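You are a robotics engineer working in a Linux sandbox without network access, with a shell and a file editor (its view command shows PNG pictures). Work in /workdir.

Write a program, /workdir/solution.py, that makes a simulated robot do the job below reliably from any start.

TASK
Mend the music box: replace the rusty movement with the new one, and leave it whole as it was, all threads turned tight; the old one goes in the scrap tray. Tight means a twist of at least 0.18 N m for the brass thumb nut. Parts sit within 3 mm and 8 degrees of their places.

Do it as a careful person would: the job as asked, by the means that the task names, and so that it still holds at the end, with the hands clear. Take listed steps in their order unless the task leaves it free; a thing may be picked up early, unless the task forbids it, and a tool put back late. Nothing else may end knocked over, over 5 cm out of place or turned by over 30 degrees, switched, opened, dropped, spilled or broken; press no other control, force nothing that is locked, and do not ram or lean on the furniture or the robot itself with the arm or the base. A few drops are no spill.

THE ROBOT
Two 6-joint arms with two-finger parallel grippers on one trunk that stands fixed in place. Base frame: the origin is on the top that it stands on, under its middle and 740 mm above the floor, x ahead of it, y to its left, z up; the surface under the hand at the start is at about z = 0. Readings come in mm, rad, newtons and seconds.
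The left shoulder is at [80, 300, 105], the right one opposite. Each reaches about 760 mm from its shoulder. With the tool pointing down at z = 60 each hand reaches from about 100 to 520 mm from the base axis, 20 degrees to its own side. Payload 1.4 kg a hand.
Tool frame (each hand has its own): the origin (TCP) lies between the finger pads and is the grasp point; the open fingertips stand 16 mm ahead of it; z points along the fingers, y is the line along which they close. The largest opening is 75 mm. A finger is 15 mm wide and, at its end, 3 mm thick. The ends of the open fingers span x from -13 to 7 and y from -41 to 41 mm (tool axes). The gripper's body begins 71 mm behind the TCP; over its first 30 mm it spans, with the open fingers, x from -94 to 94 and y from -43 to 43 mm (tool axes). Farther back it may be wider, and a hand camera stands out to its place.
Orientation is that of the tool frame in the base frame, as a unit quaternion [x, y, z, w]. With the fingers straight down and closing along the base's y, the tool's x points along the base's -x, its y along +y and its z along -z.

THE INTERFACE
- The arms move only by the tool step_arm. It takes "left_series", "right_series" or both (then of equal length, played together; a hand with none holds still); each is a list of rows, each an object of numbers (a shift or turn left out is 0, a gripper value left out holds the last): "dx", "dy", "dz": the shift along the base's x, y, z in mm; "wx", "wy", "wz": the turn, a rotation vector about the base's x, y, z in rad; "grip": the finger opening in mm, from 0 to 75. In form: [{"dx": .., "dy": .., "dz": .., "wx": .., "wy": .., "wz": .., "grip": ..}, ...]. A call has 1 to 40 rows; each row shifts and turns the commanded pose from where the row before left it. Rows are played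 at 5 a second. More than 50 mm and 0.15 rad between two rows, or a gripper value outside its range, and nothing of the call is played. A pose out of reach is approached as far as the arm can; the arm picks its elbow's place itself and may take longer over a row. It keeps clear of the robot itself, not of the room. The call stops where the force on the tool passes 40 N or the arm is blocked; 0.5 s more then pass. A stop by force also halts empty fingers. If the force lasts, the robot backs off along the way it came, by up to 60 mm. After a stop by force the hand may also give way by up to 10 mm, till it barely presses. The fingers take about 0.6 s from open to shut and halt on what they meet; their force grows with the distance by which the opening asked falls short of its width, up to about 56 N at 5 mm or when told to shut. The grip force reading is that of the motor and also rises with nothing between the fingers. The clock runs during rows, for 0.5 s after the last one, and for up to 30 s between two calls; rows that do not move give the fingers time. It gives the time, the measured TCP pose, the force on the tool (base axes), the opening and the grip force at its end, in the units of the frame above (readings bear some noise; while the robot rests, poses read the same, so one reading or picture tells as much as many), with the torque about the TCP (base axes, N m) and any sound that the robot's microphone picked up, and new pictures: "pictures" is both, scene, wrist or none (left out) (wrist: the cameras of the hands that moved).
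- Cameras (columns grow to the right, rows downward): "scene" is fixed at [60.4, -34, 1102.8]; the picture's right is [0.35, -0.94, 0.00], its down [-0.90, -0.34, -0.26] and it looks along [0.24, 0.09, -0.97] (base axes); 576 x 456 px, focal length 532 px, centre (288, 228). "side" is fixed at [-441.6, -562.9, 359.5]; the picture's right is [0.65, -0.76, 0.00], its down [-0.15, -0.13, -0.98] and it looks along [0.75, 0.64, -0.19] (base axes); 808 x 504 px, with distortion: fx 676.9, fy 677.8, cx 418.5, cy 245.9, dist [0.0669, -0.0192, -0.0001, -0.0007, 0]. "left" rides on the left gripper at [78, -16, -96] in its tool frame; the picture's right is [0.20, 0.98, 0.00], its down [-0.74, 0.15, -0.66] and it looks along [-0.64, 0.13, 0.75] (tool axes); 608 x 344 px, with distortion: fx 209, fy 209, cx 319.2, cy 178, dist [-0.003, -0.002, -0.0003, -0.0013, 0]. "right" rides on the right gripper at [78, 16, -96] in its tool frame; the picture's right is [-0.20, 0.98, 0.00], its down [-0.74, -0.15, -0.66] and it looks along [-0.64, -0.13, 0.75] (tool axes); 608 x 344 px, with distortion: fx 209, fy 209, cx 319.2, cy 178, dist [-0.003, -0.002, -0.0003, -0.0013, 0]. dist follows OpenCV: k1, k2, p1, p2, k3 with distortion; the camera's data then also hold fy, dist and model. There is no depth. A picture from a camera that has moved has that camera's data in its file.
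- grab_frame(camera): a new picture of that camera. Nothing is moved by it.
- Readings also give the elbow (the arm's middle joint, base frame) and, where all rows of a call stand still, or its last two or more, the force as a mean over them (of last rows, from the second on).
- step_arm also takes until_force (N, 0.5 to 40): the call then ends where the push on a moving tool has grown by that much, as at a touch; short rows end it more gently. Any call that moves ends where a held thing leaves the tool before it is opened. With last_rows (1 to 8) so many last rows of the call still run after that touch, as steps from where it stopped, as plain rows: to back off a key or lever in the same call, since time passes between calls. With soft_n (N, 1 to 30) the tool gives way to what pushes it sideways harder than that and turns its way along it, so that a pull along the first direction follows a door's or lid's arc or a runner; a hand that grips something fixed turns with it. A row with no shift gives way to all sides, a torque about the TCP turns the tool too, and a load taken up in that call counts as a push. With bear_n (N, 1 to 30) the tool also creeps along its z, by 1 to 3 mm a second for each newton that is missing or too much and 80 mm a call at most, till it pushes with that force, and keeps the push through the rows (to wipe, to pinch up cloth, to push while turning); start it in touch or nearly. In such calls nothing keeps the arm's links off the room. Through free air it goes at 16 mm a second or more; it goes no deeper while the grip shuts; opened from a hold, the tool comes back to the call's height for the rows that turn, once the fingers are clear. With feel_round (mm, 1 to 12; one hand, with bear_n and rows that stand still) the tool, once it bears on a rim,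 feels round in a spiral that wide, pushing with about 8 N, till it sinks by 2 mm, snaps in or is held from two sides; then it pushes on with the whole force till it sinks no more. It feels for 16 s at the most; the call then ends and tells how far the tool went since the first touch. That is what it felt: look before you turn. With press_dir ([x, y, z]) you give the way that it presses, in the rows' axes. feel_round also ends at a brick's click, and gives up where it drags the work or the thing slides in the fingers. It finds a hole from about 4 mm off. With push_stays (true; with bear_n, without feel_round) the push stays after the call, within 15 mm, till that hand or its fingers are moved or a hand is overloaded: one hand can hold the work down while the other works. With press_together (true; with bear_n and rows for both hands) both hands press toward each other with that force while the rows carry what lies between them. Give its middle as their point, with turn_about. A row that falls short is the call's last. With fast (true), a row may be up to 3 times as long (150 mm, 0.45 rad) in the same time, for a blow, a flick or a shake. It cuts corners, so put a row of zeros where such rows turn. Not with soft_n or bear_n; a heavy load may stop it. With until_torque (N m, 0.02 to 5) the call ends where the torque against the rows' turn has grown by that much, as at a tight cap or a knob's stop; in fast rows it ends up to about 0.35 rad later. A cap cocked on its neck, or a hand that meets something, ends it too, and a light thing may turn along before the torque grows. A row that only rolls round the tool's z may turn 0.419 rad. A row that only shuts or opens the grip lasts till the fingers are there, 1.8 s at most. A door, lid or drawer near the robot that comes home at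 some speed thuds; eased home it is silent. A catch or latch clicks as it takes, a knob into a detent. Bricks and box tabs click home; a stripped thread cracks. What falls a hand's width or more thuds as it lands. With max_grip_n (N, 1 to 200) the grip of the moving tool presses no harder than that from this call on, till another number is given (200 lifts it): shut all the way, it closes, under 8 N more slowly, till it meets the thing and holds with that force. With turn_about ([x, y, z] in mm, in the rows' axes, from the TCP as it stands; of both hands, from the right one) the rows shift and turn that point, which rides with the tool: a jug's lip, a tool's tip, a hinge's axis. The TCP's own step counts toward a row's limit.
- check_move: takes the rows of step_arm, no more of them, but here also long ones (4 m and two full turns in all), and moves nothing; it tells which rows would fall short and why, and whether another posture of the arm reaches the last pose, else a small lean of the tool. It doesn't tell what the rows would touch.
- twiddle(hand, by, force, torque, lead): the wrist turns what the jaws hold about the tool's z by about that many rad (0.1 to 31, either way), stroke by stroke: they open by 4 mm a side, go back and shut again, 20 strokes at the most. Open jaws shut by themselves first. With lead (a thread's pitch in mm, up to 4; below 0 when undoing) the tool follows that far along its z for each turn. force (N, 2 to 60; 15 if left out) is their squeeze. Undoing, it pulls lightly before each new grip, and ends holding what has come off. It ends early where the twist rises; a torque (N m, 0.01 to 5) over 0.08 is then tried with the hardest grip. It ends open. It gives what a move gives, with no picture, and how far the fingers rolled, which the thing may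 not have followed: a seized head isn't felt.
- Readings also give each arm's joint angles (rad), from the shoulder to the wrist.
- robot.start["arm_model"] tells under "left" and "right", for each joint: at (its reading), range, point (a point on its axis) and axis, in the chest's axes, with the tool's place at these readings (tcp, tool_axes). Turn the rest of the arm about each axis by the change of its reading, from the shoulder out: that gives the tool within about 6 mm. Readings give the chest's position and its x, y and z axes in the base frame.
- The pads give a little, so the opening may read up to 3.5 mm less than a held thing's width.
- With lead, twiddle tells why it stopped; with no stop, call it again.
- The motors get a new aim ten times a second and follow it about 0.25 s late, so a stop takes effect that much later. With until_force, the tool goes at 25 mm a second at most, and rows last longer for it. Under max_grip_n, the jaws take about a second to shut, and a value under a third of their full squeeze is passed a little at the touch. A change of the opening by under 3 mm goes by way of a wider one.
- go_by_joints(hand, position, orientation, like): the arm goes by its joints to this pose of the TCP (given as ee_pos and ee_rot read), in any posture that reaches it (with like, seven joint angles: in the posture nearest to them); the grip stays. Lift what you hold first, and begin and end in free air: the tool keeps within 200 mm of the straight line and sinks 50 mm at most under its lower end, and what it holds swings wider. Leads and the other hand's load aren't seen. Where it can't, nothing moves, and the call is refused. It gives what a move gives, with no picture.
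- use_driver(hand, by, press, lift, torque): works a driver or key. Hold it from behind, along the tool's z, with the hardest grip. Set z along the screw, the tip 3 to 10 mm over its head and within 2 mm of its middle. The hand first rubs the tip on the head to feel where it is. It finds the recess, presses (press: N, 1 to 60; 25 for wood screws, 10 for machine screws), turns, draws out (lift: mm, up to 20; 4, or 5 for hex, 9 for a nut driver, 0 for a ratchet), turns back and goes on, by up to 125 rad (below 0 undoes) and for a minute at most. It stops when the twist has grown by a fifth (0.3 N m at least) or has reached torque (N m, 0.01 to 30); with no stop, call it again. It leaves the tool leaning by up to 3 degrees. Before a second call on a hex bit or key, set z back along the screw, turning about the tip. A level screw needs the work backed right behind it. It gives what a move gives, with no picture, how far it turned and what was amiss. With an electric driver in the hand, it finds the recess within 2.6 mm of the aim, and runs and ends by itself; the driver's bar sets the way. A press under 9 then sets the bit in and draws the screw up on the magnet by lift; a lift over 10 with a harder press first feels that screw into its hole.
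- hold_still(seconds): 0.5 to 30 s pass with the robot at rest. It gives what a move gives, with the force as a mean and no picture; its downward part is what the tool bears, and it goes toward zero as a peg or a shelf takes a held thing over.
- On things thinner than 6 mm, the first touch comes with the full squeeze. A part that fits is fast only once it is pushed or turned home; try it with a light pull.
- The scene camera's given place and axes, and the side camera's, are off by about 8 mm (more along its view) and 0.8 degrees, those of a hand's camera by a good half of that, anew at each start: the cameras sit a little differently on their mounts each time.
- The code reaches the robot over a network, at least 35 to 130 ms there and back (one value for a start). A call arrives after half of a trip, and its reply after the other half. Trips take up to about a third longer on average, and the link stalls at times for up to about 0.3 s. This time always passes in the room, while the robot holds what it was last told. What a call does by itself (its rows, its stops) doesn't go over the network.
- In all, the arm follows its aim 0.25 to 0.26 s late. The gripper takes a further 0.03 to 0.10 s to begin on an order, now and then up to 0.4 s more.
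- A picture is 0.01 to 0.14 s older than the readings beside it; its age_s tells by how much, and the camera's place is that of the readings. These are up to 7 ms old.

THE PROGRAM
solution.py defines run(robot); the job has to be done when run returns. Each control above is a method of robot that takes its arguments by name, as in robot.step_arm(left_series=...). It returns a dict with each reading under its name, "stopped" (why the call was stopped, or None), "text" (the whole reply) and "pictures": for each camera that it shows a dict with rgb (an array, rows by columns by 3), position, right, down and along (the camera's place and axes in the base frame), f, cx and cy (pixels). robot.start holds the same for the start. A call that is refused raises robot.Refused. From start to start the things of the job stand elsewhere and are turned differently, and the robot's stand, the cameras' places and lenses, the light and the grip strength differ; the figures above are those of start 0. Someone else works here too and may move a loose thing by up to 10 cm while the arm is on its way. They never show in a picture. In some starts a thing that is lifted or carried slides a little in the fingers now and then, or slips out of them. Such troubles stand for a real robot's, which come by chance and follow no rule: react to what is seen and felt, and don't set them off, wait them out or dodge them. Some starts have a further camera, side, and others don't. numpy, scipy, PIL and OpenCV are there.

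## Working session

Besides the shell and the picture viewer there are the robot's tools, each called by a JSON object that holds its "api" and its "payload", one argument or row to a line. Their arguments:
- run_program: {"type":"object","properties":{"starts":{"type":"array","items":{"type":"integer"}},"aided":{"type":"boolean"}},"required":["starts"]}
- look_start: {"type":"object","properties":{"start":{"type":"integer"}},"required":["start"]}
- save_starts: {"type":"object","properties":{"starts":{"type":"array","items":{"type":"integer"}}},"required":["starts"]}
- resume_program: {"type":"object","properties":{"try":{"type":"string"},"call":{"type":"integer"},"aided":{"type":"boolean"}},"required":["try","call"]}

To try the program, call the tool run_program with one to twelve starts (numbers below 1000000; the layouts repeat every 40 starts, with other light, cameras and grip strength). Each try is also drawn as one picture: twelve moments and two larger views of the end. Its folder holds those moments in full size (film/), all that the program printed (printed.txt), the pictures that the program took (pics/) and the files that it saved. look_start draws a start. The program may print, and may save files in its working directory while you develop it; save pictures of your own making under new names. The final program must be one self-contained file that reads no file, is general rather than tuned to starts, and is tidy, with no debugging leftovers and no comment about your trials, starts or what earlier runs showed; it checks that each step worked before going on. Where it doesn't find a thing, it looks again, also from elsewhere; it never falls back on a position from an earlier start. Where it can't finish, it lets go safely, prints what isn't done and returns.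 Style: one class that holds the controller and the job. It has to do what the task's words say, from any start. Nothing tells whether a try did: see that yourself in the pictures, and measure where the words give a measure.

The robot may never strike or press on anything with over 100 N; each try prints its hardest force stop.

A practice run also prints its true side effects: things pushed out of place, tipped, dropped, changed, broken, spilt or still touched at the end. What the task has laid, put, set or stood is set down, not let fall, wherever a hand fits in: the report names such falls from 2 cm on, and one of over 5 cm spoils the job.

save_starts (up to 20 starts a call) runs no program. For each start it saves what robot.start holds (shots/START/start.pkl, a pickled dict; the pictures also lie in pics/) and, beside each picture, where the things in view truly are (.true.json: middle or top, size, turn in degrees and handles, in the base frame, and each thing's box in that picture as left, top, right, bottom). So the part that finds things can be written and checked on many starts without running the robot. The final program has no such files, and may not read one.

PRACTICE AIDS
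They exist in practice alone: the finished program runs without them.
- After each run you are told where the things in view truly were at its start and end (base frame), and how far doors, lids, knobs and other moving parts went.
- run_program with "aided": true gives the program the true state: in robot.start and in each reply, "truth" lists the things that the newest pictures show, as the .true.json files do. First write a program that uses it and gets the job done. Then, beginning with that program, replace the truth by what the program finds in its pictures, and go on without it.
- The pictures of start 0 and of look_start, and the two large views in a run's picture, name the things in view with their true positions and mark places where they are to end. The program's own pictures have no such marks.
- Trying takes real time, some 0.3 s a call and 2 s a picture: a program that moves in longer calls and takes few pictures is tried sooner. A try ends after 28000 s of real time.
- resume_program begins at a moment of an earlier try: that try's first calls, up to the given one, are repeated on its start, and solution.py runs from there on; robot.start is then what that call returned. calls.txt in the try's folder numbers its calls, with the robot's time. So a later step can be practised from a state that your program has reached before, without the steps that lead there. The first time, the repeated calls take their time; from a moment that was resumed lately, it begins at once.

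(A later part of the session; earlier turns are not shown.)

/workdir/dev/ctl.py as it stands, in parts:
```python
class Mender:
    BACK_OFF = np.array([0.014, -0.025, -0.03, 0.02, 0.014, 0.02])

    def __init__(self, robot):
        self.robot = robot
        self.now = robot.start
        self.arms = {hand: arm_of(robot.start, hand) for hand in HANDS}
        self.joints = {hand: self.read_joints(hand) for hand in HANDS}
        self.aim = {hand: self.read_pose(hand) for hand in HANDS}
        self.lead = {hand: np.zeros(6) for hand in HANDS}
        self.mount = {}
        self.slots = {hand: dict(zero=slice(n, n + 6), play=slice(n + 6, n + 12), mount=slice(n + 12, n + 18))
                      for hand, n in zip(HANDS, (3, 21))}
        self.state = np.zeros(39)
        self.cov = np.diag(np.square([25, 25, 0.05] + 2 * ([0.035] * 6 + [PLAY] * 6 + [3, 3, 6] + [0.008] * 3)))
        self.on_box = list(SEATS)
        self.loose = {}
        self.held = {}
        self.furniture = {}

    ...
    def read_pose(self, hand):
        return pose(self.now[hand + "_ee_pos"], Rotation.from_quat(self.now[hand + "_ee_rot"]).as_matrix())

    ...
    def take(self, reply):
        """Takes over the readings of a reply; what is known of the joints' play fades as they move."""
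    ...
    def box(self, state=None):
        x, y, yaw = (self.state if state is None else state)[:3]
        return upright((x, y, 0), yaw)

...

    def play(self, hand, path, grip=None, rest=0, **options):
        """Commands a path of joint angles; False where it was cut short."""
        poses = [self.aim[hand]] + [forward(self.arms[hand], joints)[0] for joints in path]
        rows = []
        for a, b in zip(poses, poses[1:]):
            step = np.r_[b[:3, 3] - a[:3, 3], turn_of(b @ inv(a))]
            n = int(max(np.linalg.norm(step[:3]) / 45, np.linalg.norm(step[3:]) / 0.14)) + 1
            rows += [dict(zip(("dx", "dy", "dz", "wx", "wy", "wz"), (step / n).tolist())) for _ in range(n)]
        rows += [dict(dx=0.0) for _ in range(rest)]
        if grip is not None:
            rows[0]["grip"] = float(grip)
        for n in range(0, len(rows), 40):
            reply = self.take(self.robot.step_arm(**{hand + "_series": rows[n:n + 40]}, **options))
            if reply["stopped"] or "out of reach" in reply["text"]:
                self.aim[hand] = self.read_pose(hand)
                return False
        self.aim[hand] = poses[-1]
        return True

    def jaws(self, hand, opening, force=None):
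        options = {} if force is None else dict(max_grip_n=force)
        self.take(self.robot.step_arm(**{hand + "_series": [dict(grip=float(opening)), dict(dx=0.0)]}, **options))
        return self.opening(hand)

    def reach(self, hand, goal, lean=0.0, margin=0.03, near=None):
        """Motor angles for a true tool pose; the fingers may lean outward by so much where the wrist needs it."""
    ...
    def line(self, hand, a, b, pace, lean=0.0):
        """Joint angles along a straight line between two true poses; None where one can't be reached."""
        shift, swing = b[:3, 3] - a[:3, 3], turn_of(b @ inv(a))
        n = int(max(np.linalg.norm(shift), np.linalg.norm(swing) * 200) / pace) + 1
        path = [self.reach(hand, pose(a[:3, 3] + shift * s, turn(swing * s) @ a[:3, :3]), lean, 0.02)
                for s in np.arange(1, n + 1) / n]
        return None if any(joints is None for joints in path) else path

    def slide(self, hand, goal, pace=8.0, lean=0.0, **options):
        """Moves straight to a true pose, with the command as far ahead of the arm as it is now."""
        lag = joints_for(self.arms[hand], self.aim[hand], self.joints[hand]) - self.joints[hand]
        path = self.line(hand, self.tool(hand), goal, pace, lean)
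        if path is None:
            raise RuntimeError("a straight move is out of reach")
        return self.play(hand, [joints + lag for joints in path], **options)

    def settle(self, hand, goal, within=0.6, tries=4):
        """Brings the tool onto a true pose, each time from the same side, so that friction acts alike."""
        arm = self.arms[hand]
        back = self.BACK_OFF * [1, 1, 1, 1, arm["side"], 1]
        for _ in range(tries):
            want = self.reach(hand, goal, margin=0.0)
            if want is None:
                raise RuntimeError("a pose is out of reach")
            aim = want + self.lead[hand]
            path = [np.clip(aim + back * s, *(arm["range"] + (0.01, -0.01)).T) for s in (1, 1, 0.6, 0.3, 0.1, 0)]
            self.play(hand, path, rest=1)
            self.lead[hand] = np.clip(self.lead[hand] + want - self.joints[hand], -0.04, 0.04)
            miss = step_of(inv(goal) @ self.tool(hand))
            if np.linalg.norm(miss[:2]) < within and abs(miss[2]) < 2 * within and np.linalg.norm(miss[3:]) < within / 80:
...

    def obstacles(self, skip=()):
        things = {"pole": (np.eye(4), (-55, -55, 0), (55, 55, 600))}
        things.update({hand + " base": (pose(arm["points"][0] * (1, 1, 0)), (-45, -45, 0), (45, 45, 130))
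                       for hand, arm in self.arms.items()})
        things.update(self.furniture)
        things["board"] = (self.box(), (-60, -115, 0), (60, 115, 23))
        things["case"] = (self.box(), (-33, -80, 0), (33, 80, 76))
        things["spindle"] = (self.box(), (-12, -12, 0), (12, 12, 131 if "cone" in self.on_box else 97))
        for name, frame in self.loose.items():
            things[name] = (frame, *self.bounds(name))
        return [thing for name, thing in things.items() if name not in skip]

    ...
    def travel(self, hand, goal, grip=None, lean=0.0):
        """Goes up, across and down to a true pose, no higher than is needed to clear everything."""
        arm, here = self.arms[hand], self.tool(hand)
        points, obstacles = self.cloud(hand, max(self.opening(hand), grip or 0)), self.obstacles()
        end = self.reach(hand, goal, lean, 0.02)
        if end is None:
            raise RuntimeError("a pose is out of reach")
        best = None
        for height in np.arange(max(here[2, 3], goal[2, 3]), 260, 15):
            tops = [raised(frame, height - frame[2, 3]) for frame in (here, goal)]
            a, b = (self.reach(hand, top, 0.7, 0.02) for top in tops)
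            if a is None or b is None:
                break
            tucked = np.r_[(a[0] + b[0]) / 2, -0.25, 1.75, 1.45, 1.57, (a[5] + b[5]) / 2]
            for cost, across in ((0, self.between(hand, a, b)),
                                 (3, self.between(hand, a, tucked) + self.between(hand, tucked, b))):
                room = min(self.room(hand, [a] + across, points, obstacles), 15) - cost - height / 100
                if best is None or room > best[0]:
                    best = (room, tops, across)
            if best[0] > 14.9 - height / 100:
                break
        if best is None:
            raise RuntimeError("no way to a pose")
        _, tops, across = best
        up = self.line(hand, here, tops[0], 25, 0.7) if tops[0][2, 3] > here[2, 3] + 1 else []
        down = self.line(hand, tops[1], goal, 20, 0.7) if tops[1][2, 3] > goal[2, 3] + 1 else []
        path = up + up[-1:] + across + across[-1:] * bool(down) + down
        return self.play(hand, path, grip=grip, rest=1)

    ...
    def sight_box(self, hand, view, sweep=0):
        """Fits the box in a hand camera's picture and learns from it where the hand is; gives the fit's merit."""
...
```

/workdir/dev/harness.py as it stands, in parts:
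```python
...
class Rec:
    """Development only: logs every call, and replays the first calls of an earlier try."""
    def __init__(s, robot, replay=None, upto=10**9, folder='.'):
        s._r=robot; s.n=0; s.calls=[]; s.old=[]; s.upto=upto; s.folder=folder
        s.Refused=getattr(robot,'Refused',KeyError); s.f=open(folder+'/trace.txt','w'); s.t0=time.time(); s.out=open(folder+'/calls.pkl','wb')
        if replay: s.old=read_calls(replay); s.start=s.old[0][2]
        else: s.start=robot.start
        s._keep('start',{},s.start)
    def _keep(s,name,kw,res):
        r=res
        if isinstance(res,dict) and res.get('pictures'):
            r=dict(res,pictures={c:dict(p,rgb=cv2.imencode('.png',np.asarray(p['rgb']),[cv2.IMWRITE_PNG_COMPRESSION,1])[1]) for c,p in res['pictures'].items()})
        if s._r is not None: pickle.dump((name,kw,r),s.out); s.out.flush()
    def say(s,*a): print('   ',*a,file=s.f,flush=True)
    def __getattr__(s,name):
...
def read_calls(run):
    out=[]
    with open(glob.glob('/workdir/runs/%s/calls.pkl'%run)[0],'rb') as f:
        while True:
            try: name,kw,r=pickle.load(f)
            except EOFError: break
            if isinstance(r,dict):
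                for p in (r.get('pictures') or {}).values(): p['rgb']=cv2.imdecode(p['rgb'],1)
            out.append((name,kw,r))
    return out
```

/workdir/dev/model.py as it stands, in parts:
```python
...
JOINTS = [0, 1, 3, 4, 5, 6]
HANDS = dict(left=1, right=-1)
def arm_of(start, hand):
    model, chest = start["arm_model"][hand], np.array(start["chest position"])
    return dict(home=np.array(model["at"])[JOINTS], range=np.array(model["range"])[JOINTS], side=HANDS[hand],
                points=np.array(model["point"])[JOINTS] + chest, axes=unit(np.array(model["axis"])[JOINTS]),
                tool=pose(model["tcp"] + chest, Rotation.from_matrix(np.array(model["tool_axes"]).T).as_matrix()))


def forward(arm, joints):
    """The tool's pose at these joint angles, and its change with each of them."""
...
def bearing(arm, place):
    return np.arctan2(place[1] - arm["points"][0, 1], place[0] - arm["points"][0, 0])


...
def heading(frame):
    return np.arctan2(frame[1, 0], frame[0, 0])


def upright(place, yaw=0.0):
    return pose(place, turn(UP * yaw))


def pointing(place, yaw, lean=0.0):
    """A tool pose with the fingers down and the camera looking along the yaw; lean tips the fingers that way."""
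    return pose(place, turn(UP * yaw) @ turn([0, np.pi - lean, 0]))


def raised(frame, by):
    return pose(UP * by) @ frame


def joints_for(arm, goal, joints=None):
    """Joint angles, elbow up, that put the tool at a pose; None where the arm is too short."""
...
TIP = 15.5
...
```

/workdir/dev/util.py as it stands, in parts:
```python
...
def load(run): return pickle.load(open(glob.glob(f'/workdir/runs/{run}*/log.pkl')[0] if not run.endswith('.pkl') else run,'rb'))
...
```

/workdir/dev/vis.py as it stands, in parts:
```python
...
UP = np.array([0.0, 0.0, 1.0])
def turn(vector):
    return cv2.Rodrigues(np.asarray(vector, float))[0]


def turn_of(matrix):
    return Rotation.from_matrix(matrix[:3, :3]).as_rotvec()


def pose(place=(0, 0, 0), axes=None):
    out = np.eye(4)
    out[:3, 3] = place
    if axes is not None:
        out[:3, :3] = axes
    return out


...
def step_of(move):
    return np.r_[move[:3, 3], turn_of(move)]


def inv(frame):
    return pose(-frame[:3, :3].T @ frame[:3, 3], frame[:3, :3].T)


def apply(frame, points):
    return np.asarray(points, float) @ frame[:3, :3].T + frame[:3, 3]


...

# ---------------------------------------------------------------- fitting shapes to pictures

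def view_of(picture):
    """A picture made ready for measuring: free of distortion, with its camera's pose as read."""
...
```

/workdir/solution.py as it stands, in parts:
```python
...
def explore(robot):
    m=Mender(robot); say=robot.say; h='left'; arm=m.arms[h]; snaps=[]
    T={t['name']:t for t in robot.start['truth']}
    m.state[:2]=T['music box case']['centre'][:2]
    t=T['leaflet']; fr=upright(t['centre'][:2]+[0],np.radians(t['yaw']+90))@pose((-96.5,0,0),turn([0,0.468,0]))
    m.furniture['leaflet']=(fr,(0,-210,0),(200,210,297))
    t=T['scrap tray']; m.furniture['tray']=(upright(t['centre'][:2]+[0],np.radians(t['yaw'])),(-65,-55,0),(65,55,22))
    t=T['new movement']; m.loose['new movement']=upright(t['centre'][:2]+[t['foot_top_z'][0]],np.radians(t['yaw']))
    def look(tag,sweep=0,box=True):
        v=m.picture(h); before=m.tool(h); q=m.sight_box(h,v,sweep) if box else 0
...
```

```bash
cd /workdir; sed -n '/^75 /,$p' runs/006_start38/trace.txt | cut -c1-900
```

```text
75 grab_frame {'camera': 'left'}
    look nut around merit 0.35 moved [-0.41  0.25 -0.11 -0.05  0.05 -0.04] box [244.18 177.52  -0.  ] tool in box [-0.2  68.68 80.19]
    [{'name': 'new movement', 'centre': [116.0, 144.0, 37.0], 'size': [52.0, 44.0, 74.0], 'yaw': 163.0, 'tilt': 0, 'foot_top_z': [0.0, 74.0]}, {'name': 'pale wooden cover', 'centre': [240.0, 180.0, 58.0], 'size': [158.0, 58.0, 8.0], 'yaw': -90.0, 'tilt': 0, 'foot_top_z': [54.0, 62.0]}, {'name': 'silver ring dish', 'centre': [240.0, 180.0, 70.0], 'size': [54.0, 54.0, 12.0], 'yaw': -90.0, 'tilt': 0, 'foot_top_z': [63.0, 76.0]}, {'name': 'pink ring cone', 'centre': [240.0, 180.0, 103.0], 'size': [24.0, 24.0, 55.0], 'yaw': -90.0, 'tilt': 0, 'foot_top_z': [76.0, 131.0]}, {'name': 'brass thumb nut', 'centre': [240.0, 247.0, 69.0],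 'size': [26.0, 26.0, 14.0], 'yaw': -90.0, 'tilt': 0, 'foot_top_z': [62.0, 76.0]}, {'name': 'brass thumb nut', 'centre': [240.0, 113.0, 69.0], 'size': [26.0, 26.0, 14.0], 'yaw': -90.0, 'tilt': 0, 'foot_top_z': [62.0, 76.0]}, {'name': 'music scrap', 'top': [360.0, -58.
76 grab_frame {'camera': 'left'}
    truth [('brass thumb nut', [240.0, 247.0, 69.0], -90.0, [62.0, 76.0]), ('brass thumb nut', [240.0, 113.0, 69.0], -90.0, [62.0, 76.0])]
77 step_arm {'left_series': 12} t 119.8 [245.1, 247.5, 78.3] F [2.5, -0.9, 0.3] T [0.06, 0.01, 0.02] g 41.7 0.1 
78 step_arm {'left_series': 7} t 121.8 [243.0, 246.2, 78.5] F [-1.0, -0.2, 1.8] T [0.04, 0.03, 0.05] g 41.7 0.0 
    settle [-1.    0.63  0.57  0.11 -0.31 -0.14] lead [-0.63  2.91 10.21 -4.33  0.85 -5.57]
79 step_arm {'left_series': 2, 'max_grip_n': 30} t 123.6 [243.2, 246.6, 78.1] F [-0.1, -0.8, 2.2] T [0.04, -0.01, 0.0] g 24.6 27.1 
80 step_arm {'left_series': 3} t 124.8 [242.4, 246.8, 78.4] F [-1.0, -1.1, -0.2] T [0.07, 0.04, -0.11] g 24.6 26.8 
81 step_arm {'left_series': 3} t 126.0 [242.5, 247.1, 78.5] F [-3.1, -0.9, -0.8] T [0.05, -0.1, -0.11] g 24.6 26.9 
82 step_arm {'left_series': 3} t 127.2 [242.2, 247.0, 78.5] F [-2.9, 1.1, -0.9] T [-0.03, -0.14, -0.12] g 24.6 27.5 
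83 step_arm {'left_series': 3} t 128.3 [242.2, 247.2, 78.5] F [-1.6, 1.0, -0.5] T [-0.03, -0.09, -0.07] g 24.6 27.3 
84 step_arm {'left_series': 3} t 129.5 [242.2, 247.3, 78.5] F [-0.2, -0.9, -1.1] T [0.1, 0.11, -0.09] g 24.6 27.6 
85 step_arm {'left_series': 3} t 130.7 [242.1, 247.6, 78.3] F [-0.9, -0.4, -0.1] T [0.09, -0.03, -0.07] g 24.6 27.6 
86 step_arm {'left_series': 23} t 135.9 [238.2, 247.2, 77.6] F [2.0, -0.4, 0.0] T [0.02, -0.09, -0.1] g 24.6 27.2 
87 grab_frame {'camera': 'left'}
    truth [('brass thumb nut', [240.0, 247.0, 69.0], 80.0, [62.0, 76.0]), ('brass thumb nut', [240.0, 113.0, 69.0], -90.0, [62.0, 76.0])]
88 step_arm {'left_series': 4} t 137.4 [236.9, 247.1, 80.2] F [-1.1, -1.1, -7.0] T [0.12, -0.03, -0.05] g 24.6 26.7 
    pull 2.5642956679556903
89 step_arm {'left_series': 2} t 138.4 [237.7, 246.7, 79.8] F [1.7, 0.2, -0.8] T [-0.05, 0.01, -0.04] g 24.6 27.4 
90 step_arm {'left_series': 2} t 139.6 [237.9, 246.7, 79.8] F [1.7, -0.1, 0.5] T [0.02, 0.04, -0.06] g 41.6 0.0 
91 step_arm {'left_series': 24} t 145.0 [244.5, 245.9, 78.8] F [1.7, -0.9, 0.6] T [-0.08, 0.02, 0.04] g 41.6 0.0 
92 step_arm {'left_series': 7} t 146.9 [242.4, 248.0, 79.1] F [-0.3, 0.2, 1.5] T [0.06, 0.03, 0.01] g 41.6 0.2 
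    settle [ 0.68 -0.35  0.58  0.31  0.16  0.16] lead [ 1.01 -0.75 10.05 -6.49 -0.29 -1.08]
93 step_arm {'left_series': 2, 'max_grip_n': 30} t 148.7 [243.1, 247.9, 78.5] F [1.6, -1.1, 0.8] T [0.02, 0.05, -0.01] g 24.9 27.4 
94 step_arm {'left_series': 26} t 154.6 [238.7, 246.3, 77.8] F [1.1, -1.4, 0.1] T [0.06, -0.05, -0.07] g 24.9 27.2 
95 grab_frame {'camera': 'left'}
    truth [('brass thumb nut', [241.0, 247.0, 70.0], -108.0, [63.0, 77.0]), ('brass thumb nut', [240.0, 114.0, 69.0], -90.0, [62.0, 76.0])]
96 step_arm {'left_series': 4} t 156.0 [236.5, 245.8, 80.2] F [-2.7, -1.8, -6.2] T [0.07, 0.0, -0.1] g 24.9 27.8 
    pull 2.338861993688795
97 step_arm {'left_series': 2} t 157.0 [237.1, 246.0, 80.0] F [1.2, -0.9, -3.1] T [0.01, -0.01, -0.06] g 24.9 27.3 
98 step_arm {'left_series': 2} t 158.4 [237.2, 246.0, 80.0] F [1.9, -1.6, -0.1] T [-0.04, -0.01, -0.07] g 41.9 0.1 
99 step_arm {'left_series': 24} t 163.8 [245.0, 246.4, 79.5] F [3.0, -0.6, 0.9] T [0.01, -0.04, 0.03] g 41.9 0.0 
100 step_arm {'left_series': 7} t 165.8 [242.3, 246.8, 80.9] F [-0.4, -0.8, 0.7] T [-0.01, 0.0, 0.02] g 41.9 0.1 
    settle [-0.53 -0.17 -0.72 -0.14 -0.21  0.17] lead [ 0.47  3.64 10.46 -7.96  2.6   1.27]
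101 step_arm {'left_series': 2, 'max_grip_n': 30} t 167.6 [242.6, 247.1, 79.7] F [0.0, -1.0, 0.2] T [0.04, -0.05, 0.04] g 24.9 28.0 
102 step_arm {'left_series': 26} t 173.4 [238.4, 247.0, 79.1] F [1.5, -0.4, -0.4] T [-0.05, -0.09, -0.08] g 24.8 27.0 
103 grab_frame {'camera': 'left'}
    truth [('brass thumb nut', [240.0, 248.0, 70.0], 63.0, [63.0, 77.0]), ('brass thumb nut', [240.0, 114.0, 69.0], -90.0, [62.0, 76.0])]
104 step_arm {'left_series': 4} t 174.9 [236.9, 246.9, 80.9] F [-0.9, 0.3, -6.6] T [0.07, -0.02, -0.03] g 24.8 28.2 
    pull 1.7362911088386994
105 step_arm {'left_series': 2} t 175.9 [237.9, 246.9, 80.7] F [1.8, -0.7, -0.4] T [-0.01, 0.04, -0.08] g 24.8 27.9 
106 step_arm {'left_series': 2} t 177.0 [238.0, 246.7, 80.7] F [1.2, 0.5, 0.5] T [0.02, -0.03, -0.05] g 41.9 0.0 
107 step_arm {'left_series': 24} t 182.4 [244.3, 247.3, 79.7] F [3.3, -2.0, 1.9] T [0.02, 0.04, 0.03] g 41.9 0.1 
108 step_arm {'left_series': 7} t 184.4 [243.2, 248.3, 79.2] F [-0.2, -0.6, 0.1] T [0.04, 0.01, 0.02] g 41.9 0.1 
109 step_arm {'left_series': 7} t 186.4 [242.3, 247.0, 81.3] F [0.1, -0.7, 1.2] T [0.03, -0.01, 0.01] g 41.9 0.1 
    settle [-0.37 -0.21 -0.57 -0.09  0.26 -0.25] lead [ 0.72 -2.22  9.9  -5.23 -2.48 -7.21]
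110 step_arm {'left_series': 2, 'max_grip_n': 30} t 188.1 [242.3, 246.8, 81.0] F [-0.4, -0.5, 0.7] T [0.01, 0.04, 0.01] g 24.6 27.7 
111 step_arm {'left_series': 26} t 193.9 [238.4, 246.6, 80.5] F [1.9, -0.4, 0.2] T [0.06, -0.07, -0.08] g 24.6 28.4 
112 grab_frame {'camera': 'left'}
    truth [('brass thumb nut', [240.0, 247.0, 71.0], -126.0, [63.0, 78.0]), ('brass thumb nut', [240.0, 113.0, 69.0], -90.0, [62.0, 76.0])]
113 step_arm {'left_series': 4} t 195.3 [237.1, 247.2, 82.7] F [-1.9, -1.3, -5.4] T [0.14, -0.04, 0.0] g 24.6 28.3 
    pull 2.1558126114251337
114 step_arm {'left_series': 2} t 196.3 [238.0, 246.9, 82.3] F [0.4, -2.0, -0.9] T [0.07, -0.04, 0.01] g 24.6 27.8 
115 step_arm {'left_series': 2} t 197.5 [238.4, 246.4, 82.7] F [0.4, 0.0, 0.7] T [0.0, -0.01, -0.04] g 41.6 0.2 
116 step_arm {'left_series': 24} t 202.9 [244.6, 246.3, 80.8] F [1.9, -0.7, 1.1] T [-0.03, -0.06, 0.05] g 41.6 0.0 
117 step_arm {'left_series': 7} t 204.9 [242.3, 247.0, 81.2] F [-1.3, -0.1, -0.1] T [0.0, 0.0, 0.02] g 41.6 0.1 
    settle [-0.34 -0.17  0.03  0.25 -0.33  0.01] lead [ 4.5  -4.3  12.31 -8.13  4.33 -3.3 ]
118 step_arm {'left_series': 2, 'max_grip_n': 30} t 206.7 [242.6, 246.7, 81.2] F [0.5, 0.5, 1.1] T [0.06, 0.01, 0.02] g 24.6 29.2 
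119 step_arm {'left_series': 26} t 212.5 [238.4, 246.9, 80.6] F [2.6, -0.3, 0.4] T [0.08, 0.15, -0.04] g 24.6 28.7 
120 grab_frame {'camera': 'left'}
    truth [('brass thumb nut', [240.0, 247.0, 71.0], 46.0, [64.0, 78.0]), ('brass thumb nut', [240.0, 113.0, 69.0], -90.0, [62.0, 76.0])]
121 step_arm {'left_series': 4} t 213.9 [236.9, 247.6, 81.6] F [-0.7, -1.4, -6.0] T [0.14, -0.01, -0.05] g 24.6 28.4 
    pull 0.9458680872042038
122 step_arm {'left_series': 2} t 214.9 [237.8, 247.3, 81.5] F [0.3, -0.6, -1.7] T [0.09, 0.04, -0.07] g 24.6 29.0 
123 step_arm {'left_series': 2} t 216.1 [237.9, 247.3, 81.4] F [0.0, -1.0, 0.3] T [0.05, -0.04, -0.06] g 41.7 0.0 
124 step_arm {'left_series': 24} t 221.5 [245.1, 246.8, 82.2] F [2.2, -0.6, 0.5] T [0.01, -0.04, 0.04] g 41.7 0.1 
125 step_arm {'left_series': 7} t 223.5 [243.1, 246.9, 82.6] F [-1.0, 0.4, 1.0] T [0.02, 0.01, 0.03] g 41.7 0.2 
    settle [-0.29  0.6  -0.84 -0.34  0.2   0.25] lead [-0.53 -1.12 12.83 -7.03 -0.74 -3.92]
126 step_arm {'left_series': 2, 'max_grip_n': 30} t 225.2 [243.0, 247.2, 82.3] F [-1.5, -0.7, 0.8] T [0.02, -0.07, -0.03] g 24.6 28.0 
127 step_arm {'left_series': 26} t 231.0 [238.4, 247.1, 81.6] F [1.0, -0.3, 0.8] T [-0.01, -0.02, -0.03] g 24.6 28.3 
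128 grab_frame {'camera': 'left'}
    truth [('brass thumb nut', [240.0, 247.0, 71.0], -143.0, [64.0, 78.0]), ('brass thumb nut', [239.0, 113.0, 69.0], -90.0, [62.0, 76.0])]
129 step_arm {'left_series': 4} t 232.5 [237.1, 247.2, 82.8] F [-1.4, -0.5, -6.5] T [0.14, -0.05, -0.07] g 24.6 28.5 
    pull 1.1726721928238248
130 step_arm {'left_series': 2} t 233.5 [237.7, 247.3, 82.6] F [0.2, -1.3, -1.8] T [0.08, -0.01, -0.05] g 24.6 28.0 
131 step_arm {'left_series': 2} t 234.7 [238.0, 246.9, 83.2] F [0.5, -0.3, -0.2] T [-0.01, -0.05, -0.04] g 41.6 0.1 
132 step_arm {'left_series': 24} t 240.1 [244.3, 246.9, 82.2] F [3.7, -0.6, 1.3] T [-0.03, 0.01, 0.07] g 41.6 0.1 
133 step_arm {'left_series': 7} t 242.1 [242.4, 247.4, 82.2] F [-1.8, -0.9, 0.0] T [0.02, -0.03, 0.05] g 41.6 0.1 
    settle [ 0.04 -0.18  0.08 -0.04  0.01 -0.16] lead [-0.7  -0.3  11.96 -6.36 -1.06 -6.84]
134 step_arm {'left_series': 2, 'max_grip_n': 30} t 243.8 [243.0, 247.9, 82.2] F [-0.9, -1.2, 1.0] T [0.03, 0.01, 0.0] g 24.9 28.4 
135 step_arm {'left_series': 26} t 249.7 [238.2, 246.5, 81.8] F [1.0, -0.9, -0.3] T [-0.03, 0.04, -0.05] g 24.9 28.5 
136 grab_frame {'camera': 'left'}
    truth [('brass thumb nut', [240.0, 247.0, 72.0], 28.0, [65.0, 79.0]), ('brass thumb nut', [240.0, 113.0, 69.0], -90.0, [62.0, 76.0])]
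137 step_arm {'left_series': 4} t 251.1 [236.7, 246.5, 83.6] F [-1.2, -1.5, -7.0] T [0.11, -0.05, -0.05] g 24.9 28.2 
    pull 1.7431813678577441
138 step_arm {'left_series': 2} t 252.1 [237.8, 246.3, 83.0] F [1.0, 0.0, -2.4] T [0.04, 0.01, -0.05] g 24.9 28.5 
139 step_arm {'left_series': 2} t 253.3 [237.8, 246.7, 83.1] F [-0.1, -0.3, -0.3] T [0.0, -0.02, 0.02] g 41.9 0.0 
140 step_arm {'left_series': 24} t 258.7 [244.9, 246.6, 82.7] F [2.3, -0.5, 1.4] T [-0.01, -0.01, 0.05] g 41.9 0.1 
```

```bash
cd /workdir; cat > /tmp/a.py <<'E'
import sys; sys.path.insert(0,'/workdir/dev')
exec(open('/workdir/dev/vis.py').read()); exec(open('/workdir/dev/model.py').read()); exec(open('/workdir/dev/harness.py').read())
def series(run,h):
    C=read_calls(run); s=C[0][2]; arm=arm_of(s,h)
    rp=lambda r: pose(r[h+'_ee_pos'],Rotation.from_quat(r[h+'_ee_rot']).as_matrix())
    rj=lambda r: joints_for(arm,rp(r),np.array(r[h+'_joint angles'])[JOINTS])
    aim=rp(s); qa=rj(s); q=rj(s); out=[]; last=np.zeros(6)
    for n,(name,kw,r) in enumerate(C):
        if name!='step_arm' or h+'_series' not in kw: continue
        prev=qa.copy()
        for row in kw[h+'_series']:
            aim=pose(aim[:3,3]+[row.get(k,0) for k in('dx','dy','dz')],turn([row.get(k,0) for k in('wx','wy','wz')])@aim[:3,:3])
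            qa=joints_for(arm,aim,qa)
        q2=rj(r); out.append((n,qa-q2,q2-q,q2,r[h+'_grip_force'],r[h+'_ft_force'])); q=q2
    return out
for n,l,d,q,g,F in series('006_start38','left'):
    if g<5: print(n,np.round(l*1000).astype(int),'   ',np.round(d*1000).astype(int),q[1:4],F)
E
python3 /tmp/a.py
```

```text
1 [ 1  6 10 -8  2  4]     [-538 -194   63  105    4  -41] [-0.12  1.78  1.47] [1.3, 1.2, 2.6]
2 [ 1  6  8 -6  2  4]     [ 0  0  2 -2  0  0] [-0.12  1.78  1.47] [-0.9, -0.6, 0.5]
4 [ 1  6  8 -6  2  4]     [0 0 0 0 0 0] [-0.12  1.78  1.47] [-0.4, 0.7, 0.8]
6 [ 1  6  7 -6  2  6]     [ 0  0  0  0  0 -2] [-0.12  1.78  1.47] [-0.1, -0.3, 1.5]
8 [ 5 -3  4 -3  6  6]     [1110  -75    5   20   -4   26] [-0.19  1.79  1.49] [0.5, 1.4, -1.7]
10 [  4   9 -11   4   4   1]     [  88   58   -7   22   10 -931] [-0.13  1.78  1.51] [-2.5, 0.0, -1.6]
12 [-3  0  2 -1 -1  3]     [-169  -35   20  -36   -3 1827] [-0.17  1.8   1.47] [1.7, -0.6, 2.3]
14 [ 3 -1  4 -4  3 -4]     [  81  153  -56  -39    3 -913] [-0.02  1.75  1.43] [1.8, -0.5, 1.9]
16 [ 3  4  8 -6  5 -6]     [   2    0  192 -199    0   -6] [-0.01  1.94  1.23] [1.8, 0.1, 1.8]
17 [-1  9  5 -3 -3 -4]     [  2  -3  10 -11   5   2] [-0.02  1.95  1.22] [-0.1, 0.1, 1.0]
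18 [ 0  6  2  0 -1 -5]     [-2 12  7 -6 -6 -2] [-0.01  1.95  1.22] [0.1, -1.3, 1.3]
19 [-1  9  2  0 -2 -9]     [ 2 -6 -2  3  4  2] [-0.01  1.95  1.22] [0.6, -1.3, 1.4]
20 [-1 12  4 -1 -1 -4]     [ -1   3  15 -19  -2 -10] [-0.01  1.97  1.2 ] [-1.0, 0.0, 0.6]
33 [ -8  21  11 -18  42 -11]     [  5  -3  -2   4 -47   9] [0.   2.27 0.89] [0.9, -4.0, 5.8]
34 [ -4  -8 -10   7   9  -9]     [ -4 -12 -46  83  33  -2] [-0.01  2.22  0.97] [-1.9, -2.1, -2.6]
36 [-4 -4 -9  2  9 -9]     [   0  -49 -105  153    0    0] [-0.06  2.12  1.13] [0.0, -0.6, -2.6]
38 [ 4  4 10 -4  8  0]     [1396   36 -204  136    4   -5] [-0.02  1.91  1.26] [1.3, 1.1, 0.4]
40 [ 3  6  5 -1  6  0]     [  3  12  75 -76  11  -1] [-0.01  1.99  1.19] [0.8, 0.2, 2.1]
41 [-1  5  5  1 -4 -7]     [-1  7  2 -7 -3  5] [-0.    1.99  1.18] [0.3, -0.5, 1.4]
42 [ 0  4  6 -3 -3 -8]     [  0   1  19 -18   0  -4] [-0.    2.01  1.16] [0.2, -1.4, 1.2]
55 [ -9  23  12 -17  21 -13]     [  9  -3   1   0 -23   6] [0.08 2.18 0.9 ] [1.9, -0.7, 7.3]
56 [ -3  -9 -10   7  13  -5]     [ -6  -7 -45  81   8  -7] [0.07 2.14 0.98] [0.1, -3.0, -2.1]
58 [ -6  -4 -18  12  11  -6]     [  2 -48 -92 138   2   1] [0.03 2.04 1.11] [0.8, -2.7, -3.8]
60 [ 6 -7  7  0  6 -5]     [1789 -116 -245  342    7 -901] [-0.09  1.8   1.46] [2.0, -0.9, 1.7]
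61 [  7 -16  17  -9   8  -4]     [ 255  -10  126 -110   -1 -130] [-0.1   1.92  1.35] [2.0, -1.7, 1.8]
63 [ 1  3 -4 -6  6  4]     [-159   76  -69  -12    5 1026] [-0.02  1.86  1.33] [-1.7, 1.6, -2.2]
65 [-5  0 -1  8  2  0]     [-171  -91   84   -4    5 1023] [-0.11  1.94  1.33] [1.2, -0.9, 1.1]
67 [ 3 -1  5 -2  0 -5]     [ -133   -12    45   -26    -1 -1022] [-0.13  1.98  1.3 ] [2.7, -1.3, 1.3]
69 [ 3  4  7 -4  1 -5]     [   4    1  107 -112    1   -7] [-0.13  2.09  1.19] [1.1, -0.3, 1.5]
70 [ 0  9  6 -1  1 -6]     [ -1  10   8 -13  -3  -1] [-0.11  2.1   1.18] [-1.0, -0.7, 1.3]
71 [-1  9  7 -5 -3 -8]     [ 3 -1  9 -5  8  3] [-0.12  2.11  1.17] [0.4, -1.0, 1.3]
72 [ -3   8   6  -4  -2 -10]     [ 0  1  2 -6 -6  0] [-0.12  2.11  1.17] [-0.2, -0.6, 2.1]
73 [-2  7  8 -7 -5 -4]     [-4 -1 -3  5  4 -7] [-0.12  2.11  1.17] [-0.6, -1.9, 1.2]
74 [ 5  9  5 -4 -2  0]     [ -5   0  15 -18  -6   1] [-0.12  2.12  1.16] [-0.3, 0.7, 2.2]
77 [  9 -11  13   0   0  -7]     [  219  -130   105    28     0 -1270] [-0.25  2.23  1.18] [2.5, -0.9, 0.3]
78 [-1  3 10 -4  1 -6]     [  9 -10   6   1  -3  -4] [-0.26  2.23  1.18] [-1.0, -0.2, 1.8]
90 [-7 -7  1 -1 -6 -3]     [0 0 0 0 0 2] [-0.26  2.23  1.2 ] [1.7, -0.1, 0.5]
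91 [ 3 -8  9  5  5 -9]     [  433     3     2   -15   -10 -2553] [-0.25  2.23  1.18] [1.7, -0.9, 0.6]
92 [ 1 -1 10 -6  0 -1]     [  2  -6   4  10   6 -11] [-0.26  2.23  1.19] [-0.3, 0.2, 1.5]
98 [-4 -4 -4  3  3  7]     [0 0 0 0 0 2] [-0.26  2.23  1.19] [1.9, -1.6, -0.1]
99 [  7 -11  11   4   5  -5]     [  433     7    -4   -11    -2 -2545] [-0.25  2.23  1.18] [3.0, -0.6, 0.9]
100 [ 0  4 10 -8  3  1]     [  7 -15   5   9   2  -7] [-0.27  2.23  1.19] [-0.4, -0.8, 0.7]
106 [-4 -7  0  0 -3 -1]     [1 0 0 0 0 3] [-0.26  2.22  1.2 ] [1.2, 0.5, 0.5]
107 [ 6 -7  8  2  3 -5]     [  433     2     3   -12    -4 -2552] [-0.25  2.23  1.19] [3.3, -2.0, 1.9]
108 [ 7 -2  8 -4  2  3]     [ 0 -3  5  2  2 -7] [-0.26  2.23  1.19] [-0.2, -0.6, 0.1]
109 [ 1 -2 10 -5 -2 -7]     [12 -6 -3  5  4 12] [-0.26  2.23  1.2 ] [0.1, -0.7, 1.2]
115 [ -8  -2   3  -4  -6 -12]     [ 3 -4  1 -1  1  8] [-0.26  2.22  1.21] [0.4, 0.0, 0.7]
116 [  5 -11  11   2   3  -6]     [  431     8     3   -14   -10 -2566] [-0.25  2.22  1.19] [1.9, -0.7, 1.1]
117 [ 4 -4 12 -8  4 -3]     [ 1 -8  4  7 -3 -7] [-0.26  2.23  1.2 ] [-1.3, -0.1, -0.1]
123 [ -8   2  -6   7 -10   0]     [ 0  0  0 -1  0  0] [-0.27  2.23  1.2 ] [0.0, -1.0, 0.3]
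124 [  7 -12  15  -1   3  -8]     [  430    12    -9    -3   -10 -2550] [-0.25  2.22  1.2 ] [2.2, -0.6, 0.5]
125 [-1 -1 13 -7 -1 -4]     [ 10 -13   8   2   5  -6] [-0.27  2.23  1.2 ] [-1.0, 0.4, 1.0]
131 [-6  0 -1  1 -6  0]     [ 2 -4  0  0  1  5] [-0.26  2.22  1.21] [0.5, -0.3, -0.2]
132 [ 7 -7 12  0  5 -7]     [  430     7     0    -9   -11 -2551] [-0.26  2.22  1.2 ] [3.7, -0.6, 1.3]
133 [-1  0 12 -6 -1 -7]     [ 7 -7  6  3  5 -3] [-0.26  2.23  1.2 ] [-1.8, -0.9, 0.0]
139 [-2 -2 -3  3  1  6]     [-3 -3  2 -1  0  0] [-0.26  2.22  1.21] [-0.1, -0.3, -0.3]
140 [  5 -14  16  -2   2  -5]     [  436    12    -7    -4    -2 -2549] [-0.25  2.21  1.2 ] [2.3, -0.5, 1.4]
```

```bash
cd /workdir; cat > /tmp/a.py <<'E'
import os; os.makedirs('/tmp/off',exist_ok=True); os.chdir('/tmp/off')
src=open('/workdir/solution.py').read().replace("m=Mender(robot);","global m; m=Mender(robot);")
exec(src)
try: explore(Rec(None,'006_start38'))
except SystemExit as e: print(e)
d={k:v for k,v in m.__dict__.items() if k!='robot'}
d['now']={k:v for k,v in d['now'].items() if k!='pictures'}
pickle.dump(d,open('/workdir/dev/s006_140.pkl','wb')); print(d.keys(), d['now']['t'])
E
python3 /tmp/a.py
python3 - <<'E'
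s=open('/workdir/dev/ctl.py').read()
s=s.replace('''        self.lead = {hand: np.zeros(6) for hand in HANDS}
''','''        self.sag = {hand: np.zeros(6) for hand in HANDS}
        self.drag = {hand: np.array([0.005, 0.007, 0.009, 0.005, 0.004, 0.005]) for hand in HANDS}
''')
i=s.index("    def play("); j=s.index("    def jaws(")
s=s[:i]+'''    def play(self, hand, path, grip=None, rest=0, free=False, **options):
        """Commands a path of joint angles, ahead of it by the joints' sag and drag, which free moves teach."""
        arm, size = self.arms[hand], 3 if options.get("fast") else 1
        way, last, aim, rows = np.zeros(6), self.joints[hand], self.aim[hand], []
        for joints in path:
            way, last = np.clip(way + (joints - last) / 0.003, -1, 1), joints
            ahead = joints + self.sag[hand] + self.drag[hand] * way
            before, aim = aim, forward(arm, np.clip(ahead, *(arm["range"] + (0.005, -0.005)).T))[0]
            step = np.r_[aim[:3, 3] - before[:3, 3], turn_of(aim @ inv(before))]
            n = int(max(np.linalg.norm(step[:3]) / 45, np.linalg.norm(step[3:]) / 0.14) / size) + 1
            rows += [dict(zip(("dx", "dy", "dz", "wx", "wy", "wz"), (step / n).tolist())) for _ in range(n)]
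        rows += [dict(dx=0.0) for _ in range(rest)]
        if grip is not None:
            rows[0]["grip"] = float(grip)
        for n in range(0, len(rows), 40):
            reply = self.take(self.robot.step_arm(**{hand + "_series": rows[n:n + 40]}, **options))
            if reply["stopped"] or "out of reach" in reply["text"]:
                self.aim[hand] = self.read_pose(hand)
                return False
        self.aim[hand] = aim
        if free:
            miss = np.clip(last - self.joints[hand], -0.02, 0.02) * (np.abs(way) > 0.99)
            self.sag[hand] = self.sag[hand] + 0.6 * miss
            self.drag[hand] = np.clip(self.drag[hand] + 0.12 * miss * way, 0.002, 0.03)
        return True

'''+s[j:]
i=s.index("    def slide("); j=s.index("    def obstacles(")
s=s[:i]+'''    def slide(self, hand, goal, pace=8.0, lean=0.0, **options):
        """Moves straight to a true pose."""
        path = self.line(hand, self.tool(hand), goal, pace, lean)
        if path is None:
            raise RuntimeError("a straight move is out of reach")
        return self.play(hand, path, **options)

    def settle(self, hand, goal, within=0.6, tries=4):
        """Brings the tool onto a true pose, each time from the same side, so that friction acts alike."""
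        back = self.BACK_OFF * [1, 1, 1, 1, self.arms[hand]["side"], 1]
        for _ in range(tries):
            want = self.reach(hand, goal, margin=0.0)
            if want is None:
                raise RuntimeError("a pose is out of reach")
            self.play(hand, [want + back * s for s in (1, 1, 0.6, 0.3, 0.1, 0)], rest=1, free=True)
            miss = step_of(inv(goal) @ self.tool(hand))
            if np.linalg.norm(miss[:2]) < within and abs(miss[2]) < 2 * within and np.linalg.norm(miss[3:]) < within / 80:
                break
        return miss

'''+s[j:]
s=s.replace("return self.play(hand, path, grip=grip, rest=1)","return self.play(hand, path, grip=grip, rest=1, free=True)")
s=s.replace("np.array([0.014, -0.025, -0.03, 0.02, 0.014, 0.02])","np.array([0.007, -0.013, -0.015, 0.012, 0.008, 0.012])")
open('/workdir/dev/ctl.py','w').write(s)

h=open('/workdir/dev/harness.py').read()
h=h.replace("def __init__(s, robot, replay=None, upto=10**9, folder='.'):","def __init__(s, robot, replay=None, upto=10**9, folder='.', n0=0):").replace("s.n=0; s.calls=[]","s.n=n0; s.calls=[]; s.m=None; s.snaps=open(folder+'/snaps.pkl','wb')")
h=h.replace("pickle.dump((name,kw,r),s.out)","pickle.dump((name,dict(kw,_n=s.n),r),s.out)")
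h=h.replace("    def say(s,*a)",'''    def snap(s,m,tag=''):
        d={k:v for k,v in m.__dict__.items() if k!='robot'}; d['now']={k:v for k,v in d['now'].items() if k not in('pictures',)}
        pickle.dump((s.n,tag,d),s.snaps); s.snaps.flush()
    def say(s,*a)''')
h+='''def read_snaps(run):
    out=[]
    with open(glob.glob('/workdir/runs/%s*/snaps.pkl'%run)[0],'rb') as f:
        while True:
            try: out.append(pickle.load(f))
            except EOFError: return out
def revive(d,robot=None):
    m=Mender.__new__(Mender)
    if robot is not None: m=Mender(robot)
    m.__dict__.update(d); m.robot=robot
    return m
def calls_by_n(run):
    return {kw.get('_n',i):(name,kw,r) for i,(name,kw,r) in enumerate(read_calls(run))}
'''
h=h.replace("glob.glob('/workdir/runs/%s/calls.pkl'%run)","glob.glob('/workdir/runs/%s*/calls.pkl'%run)")
open('/workdir/dev/harness.py','w').write(h)
E
cat > dev/exlib.py <<'E'
class X:
    def __init__(s,robot,m,h): s.r=robot; s.m=m; s.h=h; s.say=robot.say
    def look(s,tag,sweep=0,box=True,names=()):
        m,h=s.m,s.h
        r=s.r.grab_frame(camera=h); v=view_of(r['pictures'][h]); before=m.tool(h); q=m.sight_box(h,v,sweep) if box else 0
        s.say('look',tag,'merit %.2f'%q,'moved',step_of(inv(before)@m.tool(h))*[1,1,1,57,57,57],'box',m.state[:3],'tool in box',apply(inv(m.box()),m.tool(h)[:3,3]))
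        s.truth=r.get('truth',[])
        if names: s.say('truth',[(t['name'],t.get('centre'),t['yaw'],t.get('tilt'),t.get('foot_top_z')) for t in s.truth if any(n in t['name'] for n in names)])
        s.r.snap(m,tag)
    def at(s,p): return apply(s.m.box(),p)
    def miss(s,goal): s.say('miss',step_of(inv(goal)@s.m.tool(s.h))*[1,1,1,57,57,57],'sag',s.m.sag[s.h]*1000,'drag',s.m.drag[s.h]*1000)
    def settle(s,goal,**k): s.m.settle(s.h,goal,**k); s.miss(goal)
    def arcpath(s,c,y0,y1,rise=0,step=0.3):
        n=int(abs(y1-y0)/step)+1
        return [s.m.reach(s.h,pointing(c+UP*rise*t,y0+(y1-y0)*t),margin=0.0) for t in np.arange(1,n+1)/n]
    def pick(s,name,seat,p,yaw,opening,force,lift,hover=25):
        m,h=s.m,s.h; goal=pointing(p,yaw)
        m.travel(h,raised(goal,hover),grip=opening); s.miss(raised(goal,hover)); s.look(name+' above')
        m.slide(h,goal,5,rest=1,free=True); s.miss(goal); s.look(name+' around')
        s.say('grip',m.jaws(h,0,force)); s.look(name+' gripped')
        m.held[h]=(name,inv(m.tool(h))@seat)
        if name in m.on_box: m.on_box.remove(name)
        m.loose.pop(name,None)
        g=raised(m.tool(h),lift); m.slide(h,g,6); s.miss(g); s.look(name+' lifted')
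    def put(s,spot,opening,yaw=None,floor=0):
        m,h=s.m,s.h; name,grasp=m.held[h]
        tool=pointing(list(spot)+[0],bearing(m.arms[h],spot) if yaw is None else yaw); goal=raised(tool,floor-(tool@grasp)[2,3])
        m.travel(h,raised(goal,10)); s.miss(raised(goal,10)); s.look(name+' over table',box=False)
        for d in (2,-1,-4):
            m.slide(h,raised(goal,d),3); s.say('height',(m.tool(h)@grasp)[2,3])
        m.slide(h,raised(m.tool(h),0.0)); s.say('height',(m.tool(h)@grasp)[2,3])
        f=m.tool(h)@grasp; m.jaws(h,opening); m.loose[name]=upright((f[0,3],f[1,3],floor),heading(f)); del m.held[h]
        m.slide(h,raised(m.tool(h),25)); s.look(name+' put',box=False)
E
cat > dev/ex3.py <<'E'
def run(robot):
    robot=Rec(robot,n0=140); m=revive(pickle.load(open('/workdir/dev/s006_140.pkl','rb')),robot); h='left'; x=X(robot,m,h); say=robot.say; arm=m.arms[h]
    p=x.at((0,67,65+TIP+2.7)); az=bearing(arm,p); A=1.7
    m.play(h,x.arcpath(p,az-1.5,az-A),rest=1,free=True); x.miss(pointing(p,az-A))
    m.jaws(h,0,30)
    for k in range(26):
        if k: m.jaws(h,0)
        m.play(h,x.arcpath(p,az-A,az+A,0.43+2.5),fast=True); x.miss(pointing(p+UP*0.43,az+A)); p=p+UP*0.43
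        if k%2==1:
            z0=m.tool(h)[2,3]; m.slide(h,pointing(p+UP*6,az+A),rest=1); say('pull',m.tool(h)[2,3]-p[2])
            x.look('nut',box=False,names=['nut'])
            if m.tool(h)[2,3]-p[2]>4.5: break
            m.slide(h,pointing(p,az+A))
        m.jaws(h,36)
        m.play(h,x.arcpath(p,az+A,az-A),fast=True,rest=1,free=True); x.miss(pointing(p,az-A))
    m.slide(h,raised(m.tool(h),15)); x.look('nut lifted',box=False,names=['nut'])
E
cat dev/vis.py dev/model.py dev/ctl.py dev/harness.py dev/exlib.py dev/ex3.py > solution.py
```

```text
dict_keys(['now', 'arms', 'joints', 'aim', 'lead', 'mount', 'slots', 'state', 'cov', 'on_box', 'loose', 'held', 'furniture']) 258.7
```

{"api": "resume_program", "payload": {
  "try": "006_start38",
  "call": 140,
  "aided": true
}}

```text
start 38: the program ran to its end; ended at 342 s after 45 calls; force stops 0; side effects: none; picture: runs/007_start38/film.png
truly, at the start (base frame, mm): new movement middle [116.0, 144.0, 37.0], turned 163.0 degrees; pale wooden cover middle [240.0, 180.0, 58.0], turned -90.0 degrees; silver ring dish middle [240.0, 180.0, 70.0], turned -90.0 degrees; pink ring cone middle [240.0, 180.0, 103.0], turned -90.0 degrees; brass thumb nut middle [240.0, 247.0, 69.0], turned -90.0 degrees; brass thumb nut middle [240.0, 113.0, 69.0], turned -90.0 degrees; music scrap top [360.0, -58.0, 4.0], turned -105.0 degrees; leaflet middle [437.0, 264.0, 133.0], turned -79.0 degrees; music box case middle [240.0, 180.0, 44.0], turned -90.0 degrees; scrap tray middle [360.0, -58.0, 11.0], turned -105.0 degrees; blue parts mat middle [190.0, -30.0, 3.0], turned -90.0 degrees; white stock tub middle [568.0, -644.0, 35.0], turned -90.0 degrees
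truly, at the end (base frame, mm): new movement middle [116.0, 144.0, 37.0], turned 163.0 degrees; pale wooden cover middle [240.0, 180.0, 58.0], turned -90.0 degrees; silver ring dish middle [120.0, 517.0, 6.0], turned 19.0 degrees; pink ring cone middle [196.0, 447.0, 28.0], turned -9.0 degrees; brass thumb nut middle [239.0, 247.0, 74.0], turned 117.0 degrees; brass thumb nut middle [240.0, 113.0, 69.0], turned -90.0 degrees; rusty movement middle [239.0, 168.0, 59.0], turned -90.0 degrees; music scrap top [360.0, -58.0, 4.0], turned -105.0 degrees; music box case middle [240.0, 180.0, 44.0], turned -90.0 degrees; leaflet middle [437.0, 264.0, 133.0], turned -79.0 degrees; scrap tray middle [360.0, -58.0, 11.0], turned -105.0 degrees; blue parts mat middle [190.0, -30.0, 3.0], turned -90.0 degrees; white stock tub middle [568.0, -644.0, 35.0], turned -90.0 degrees
```

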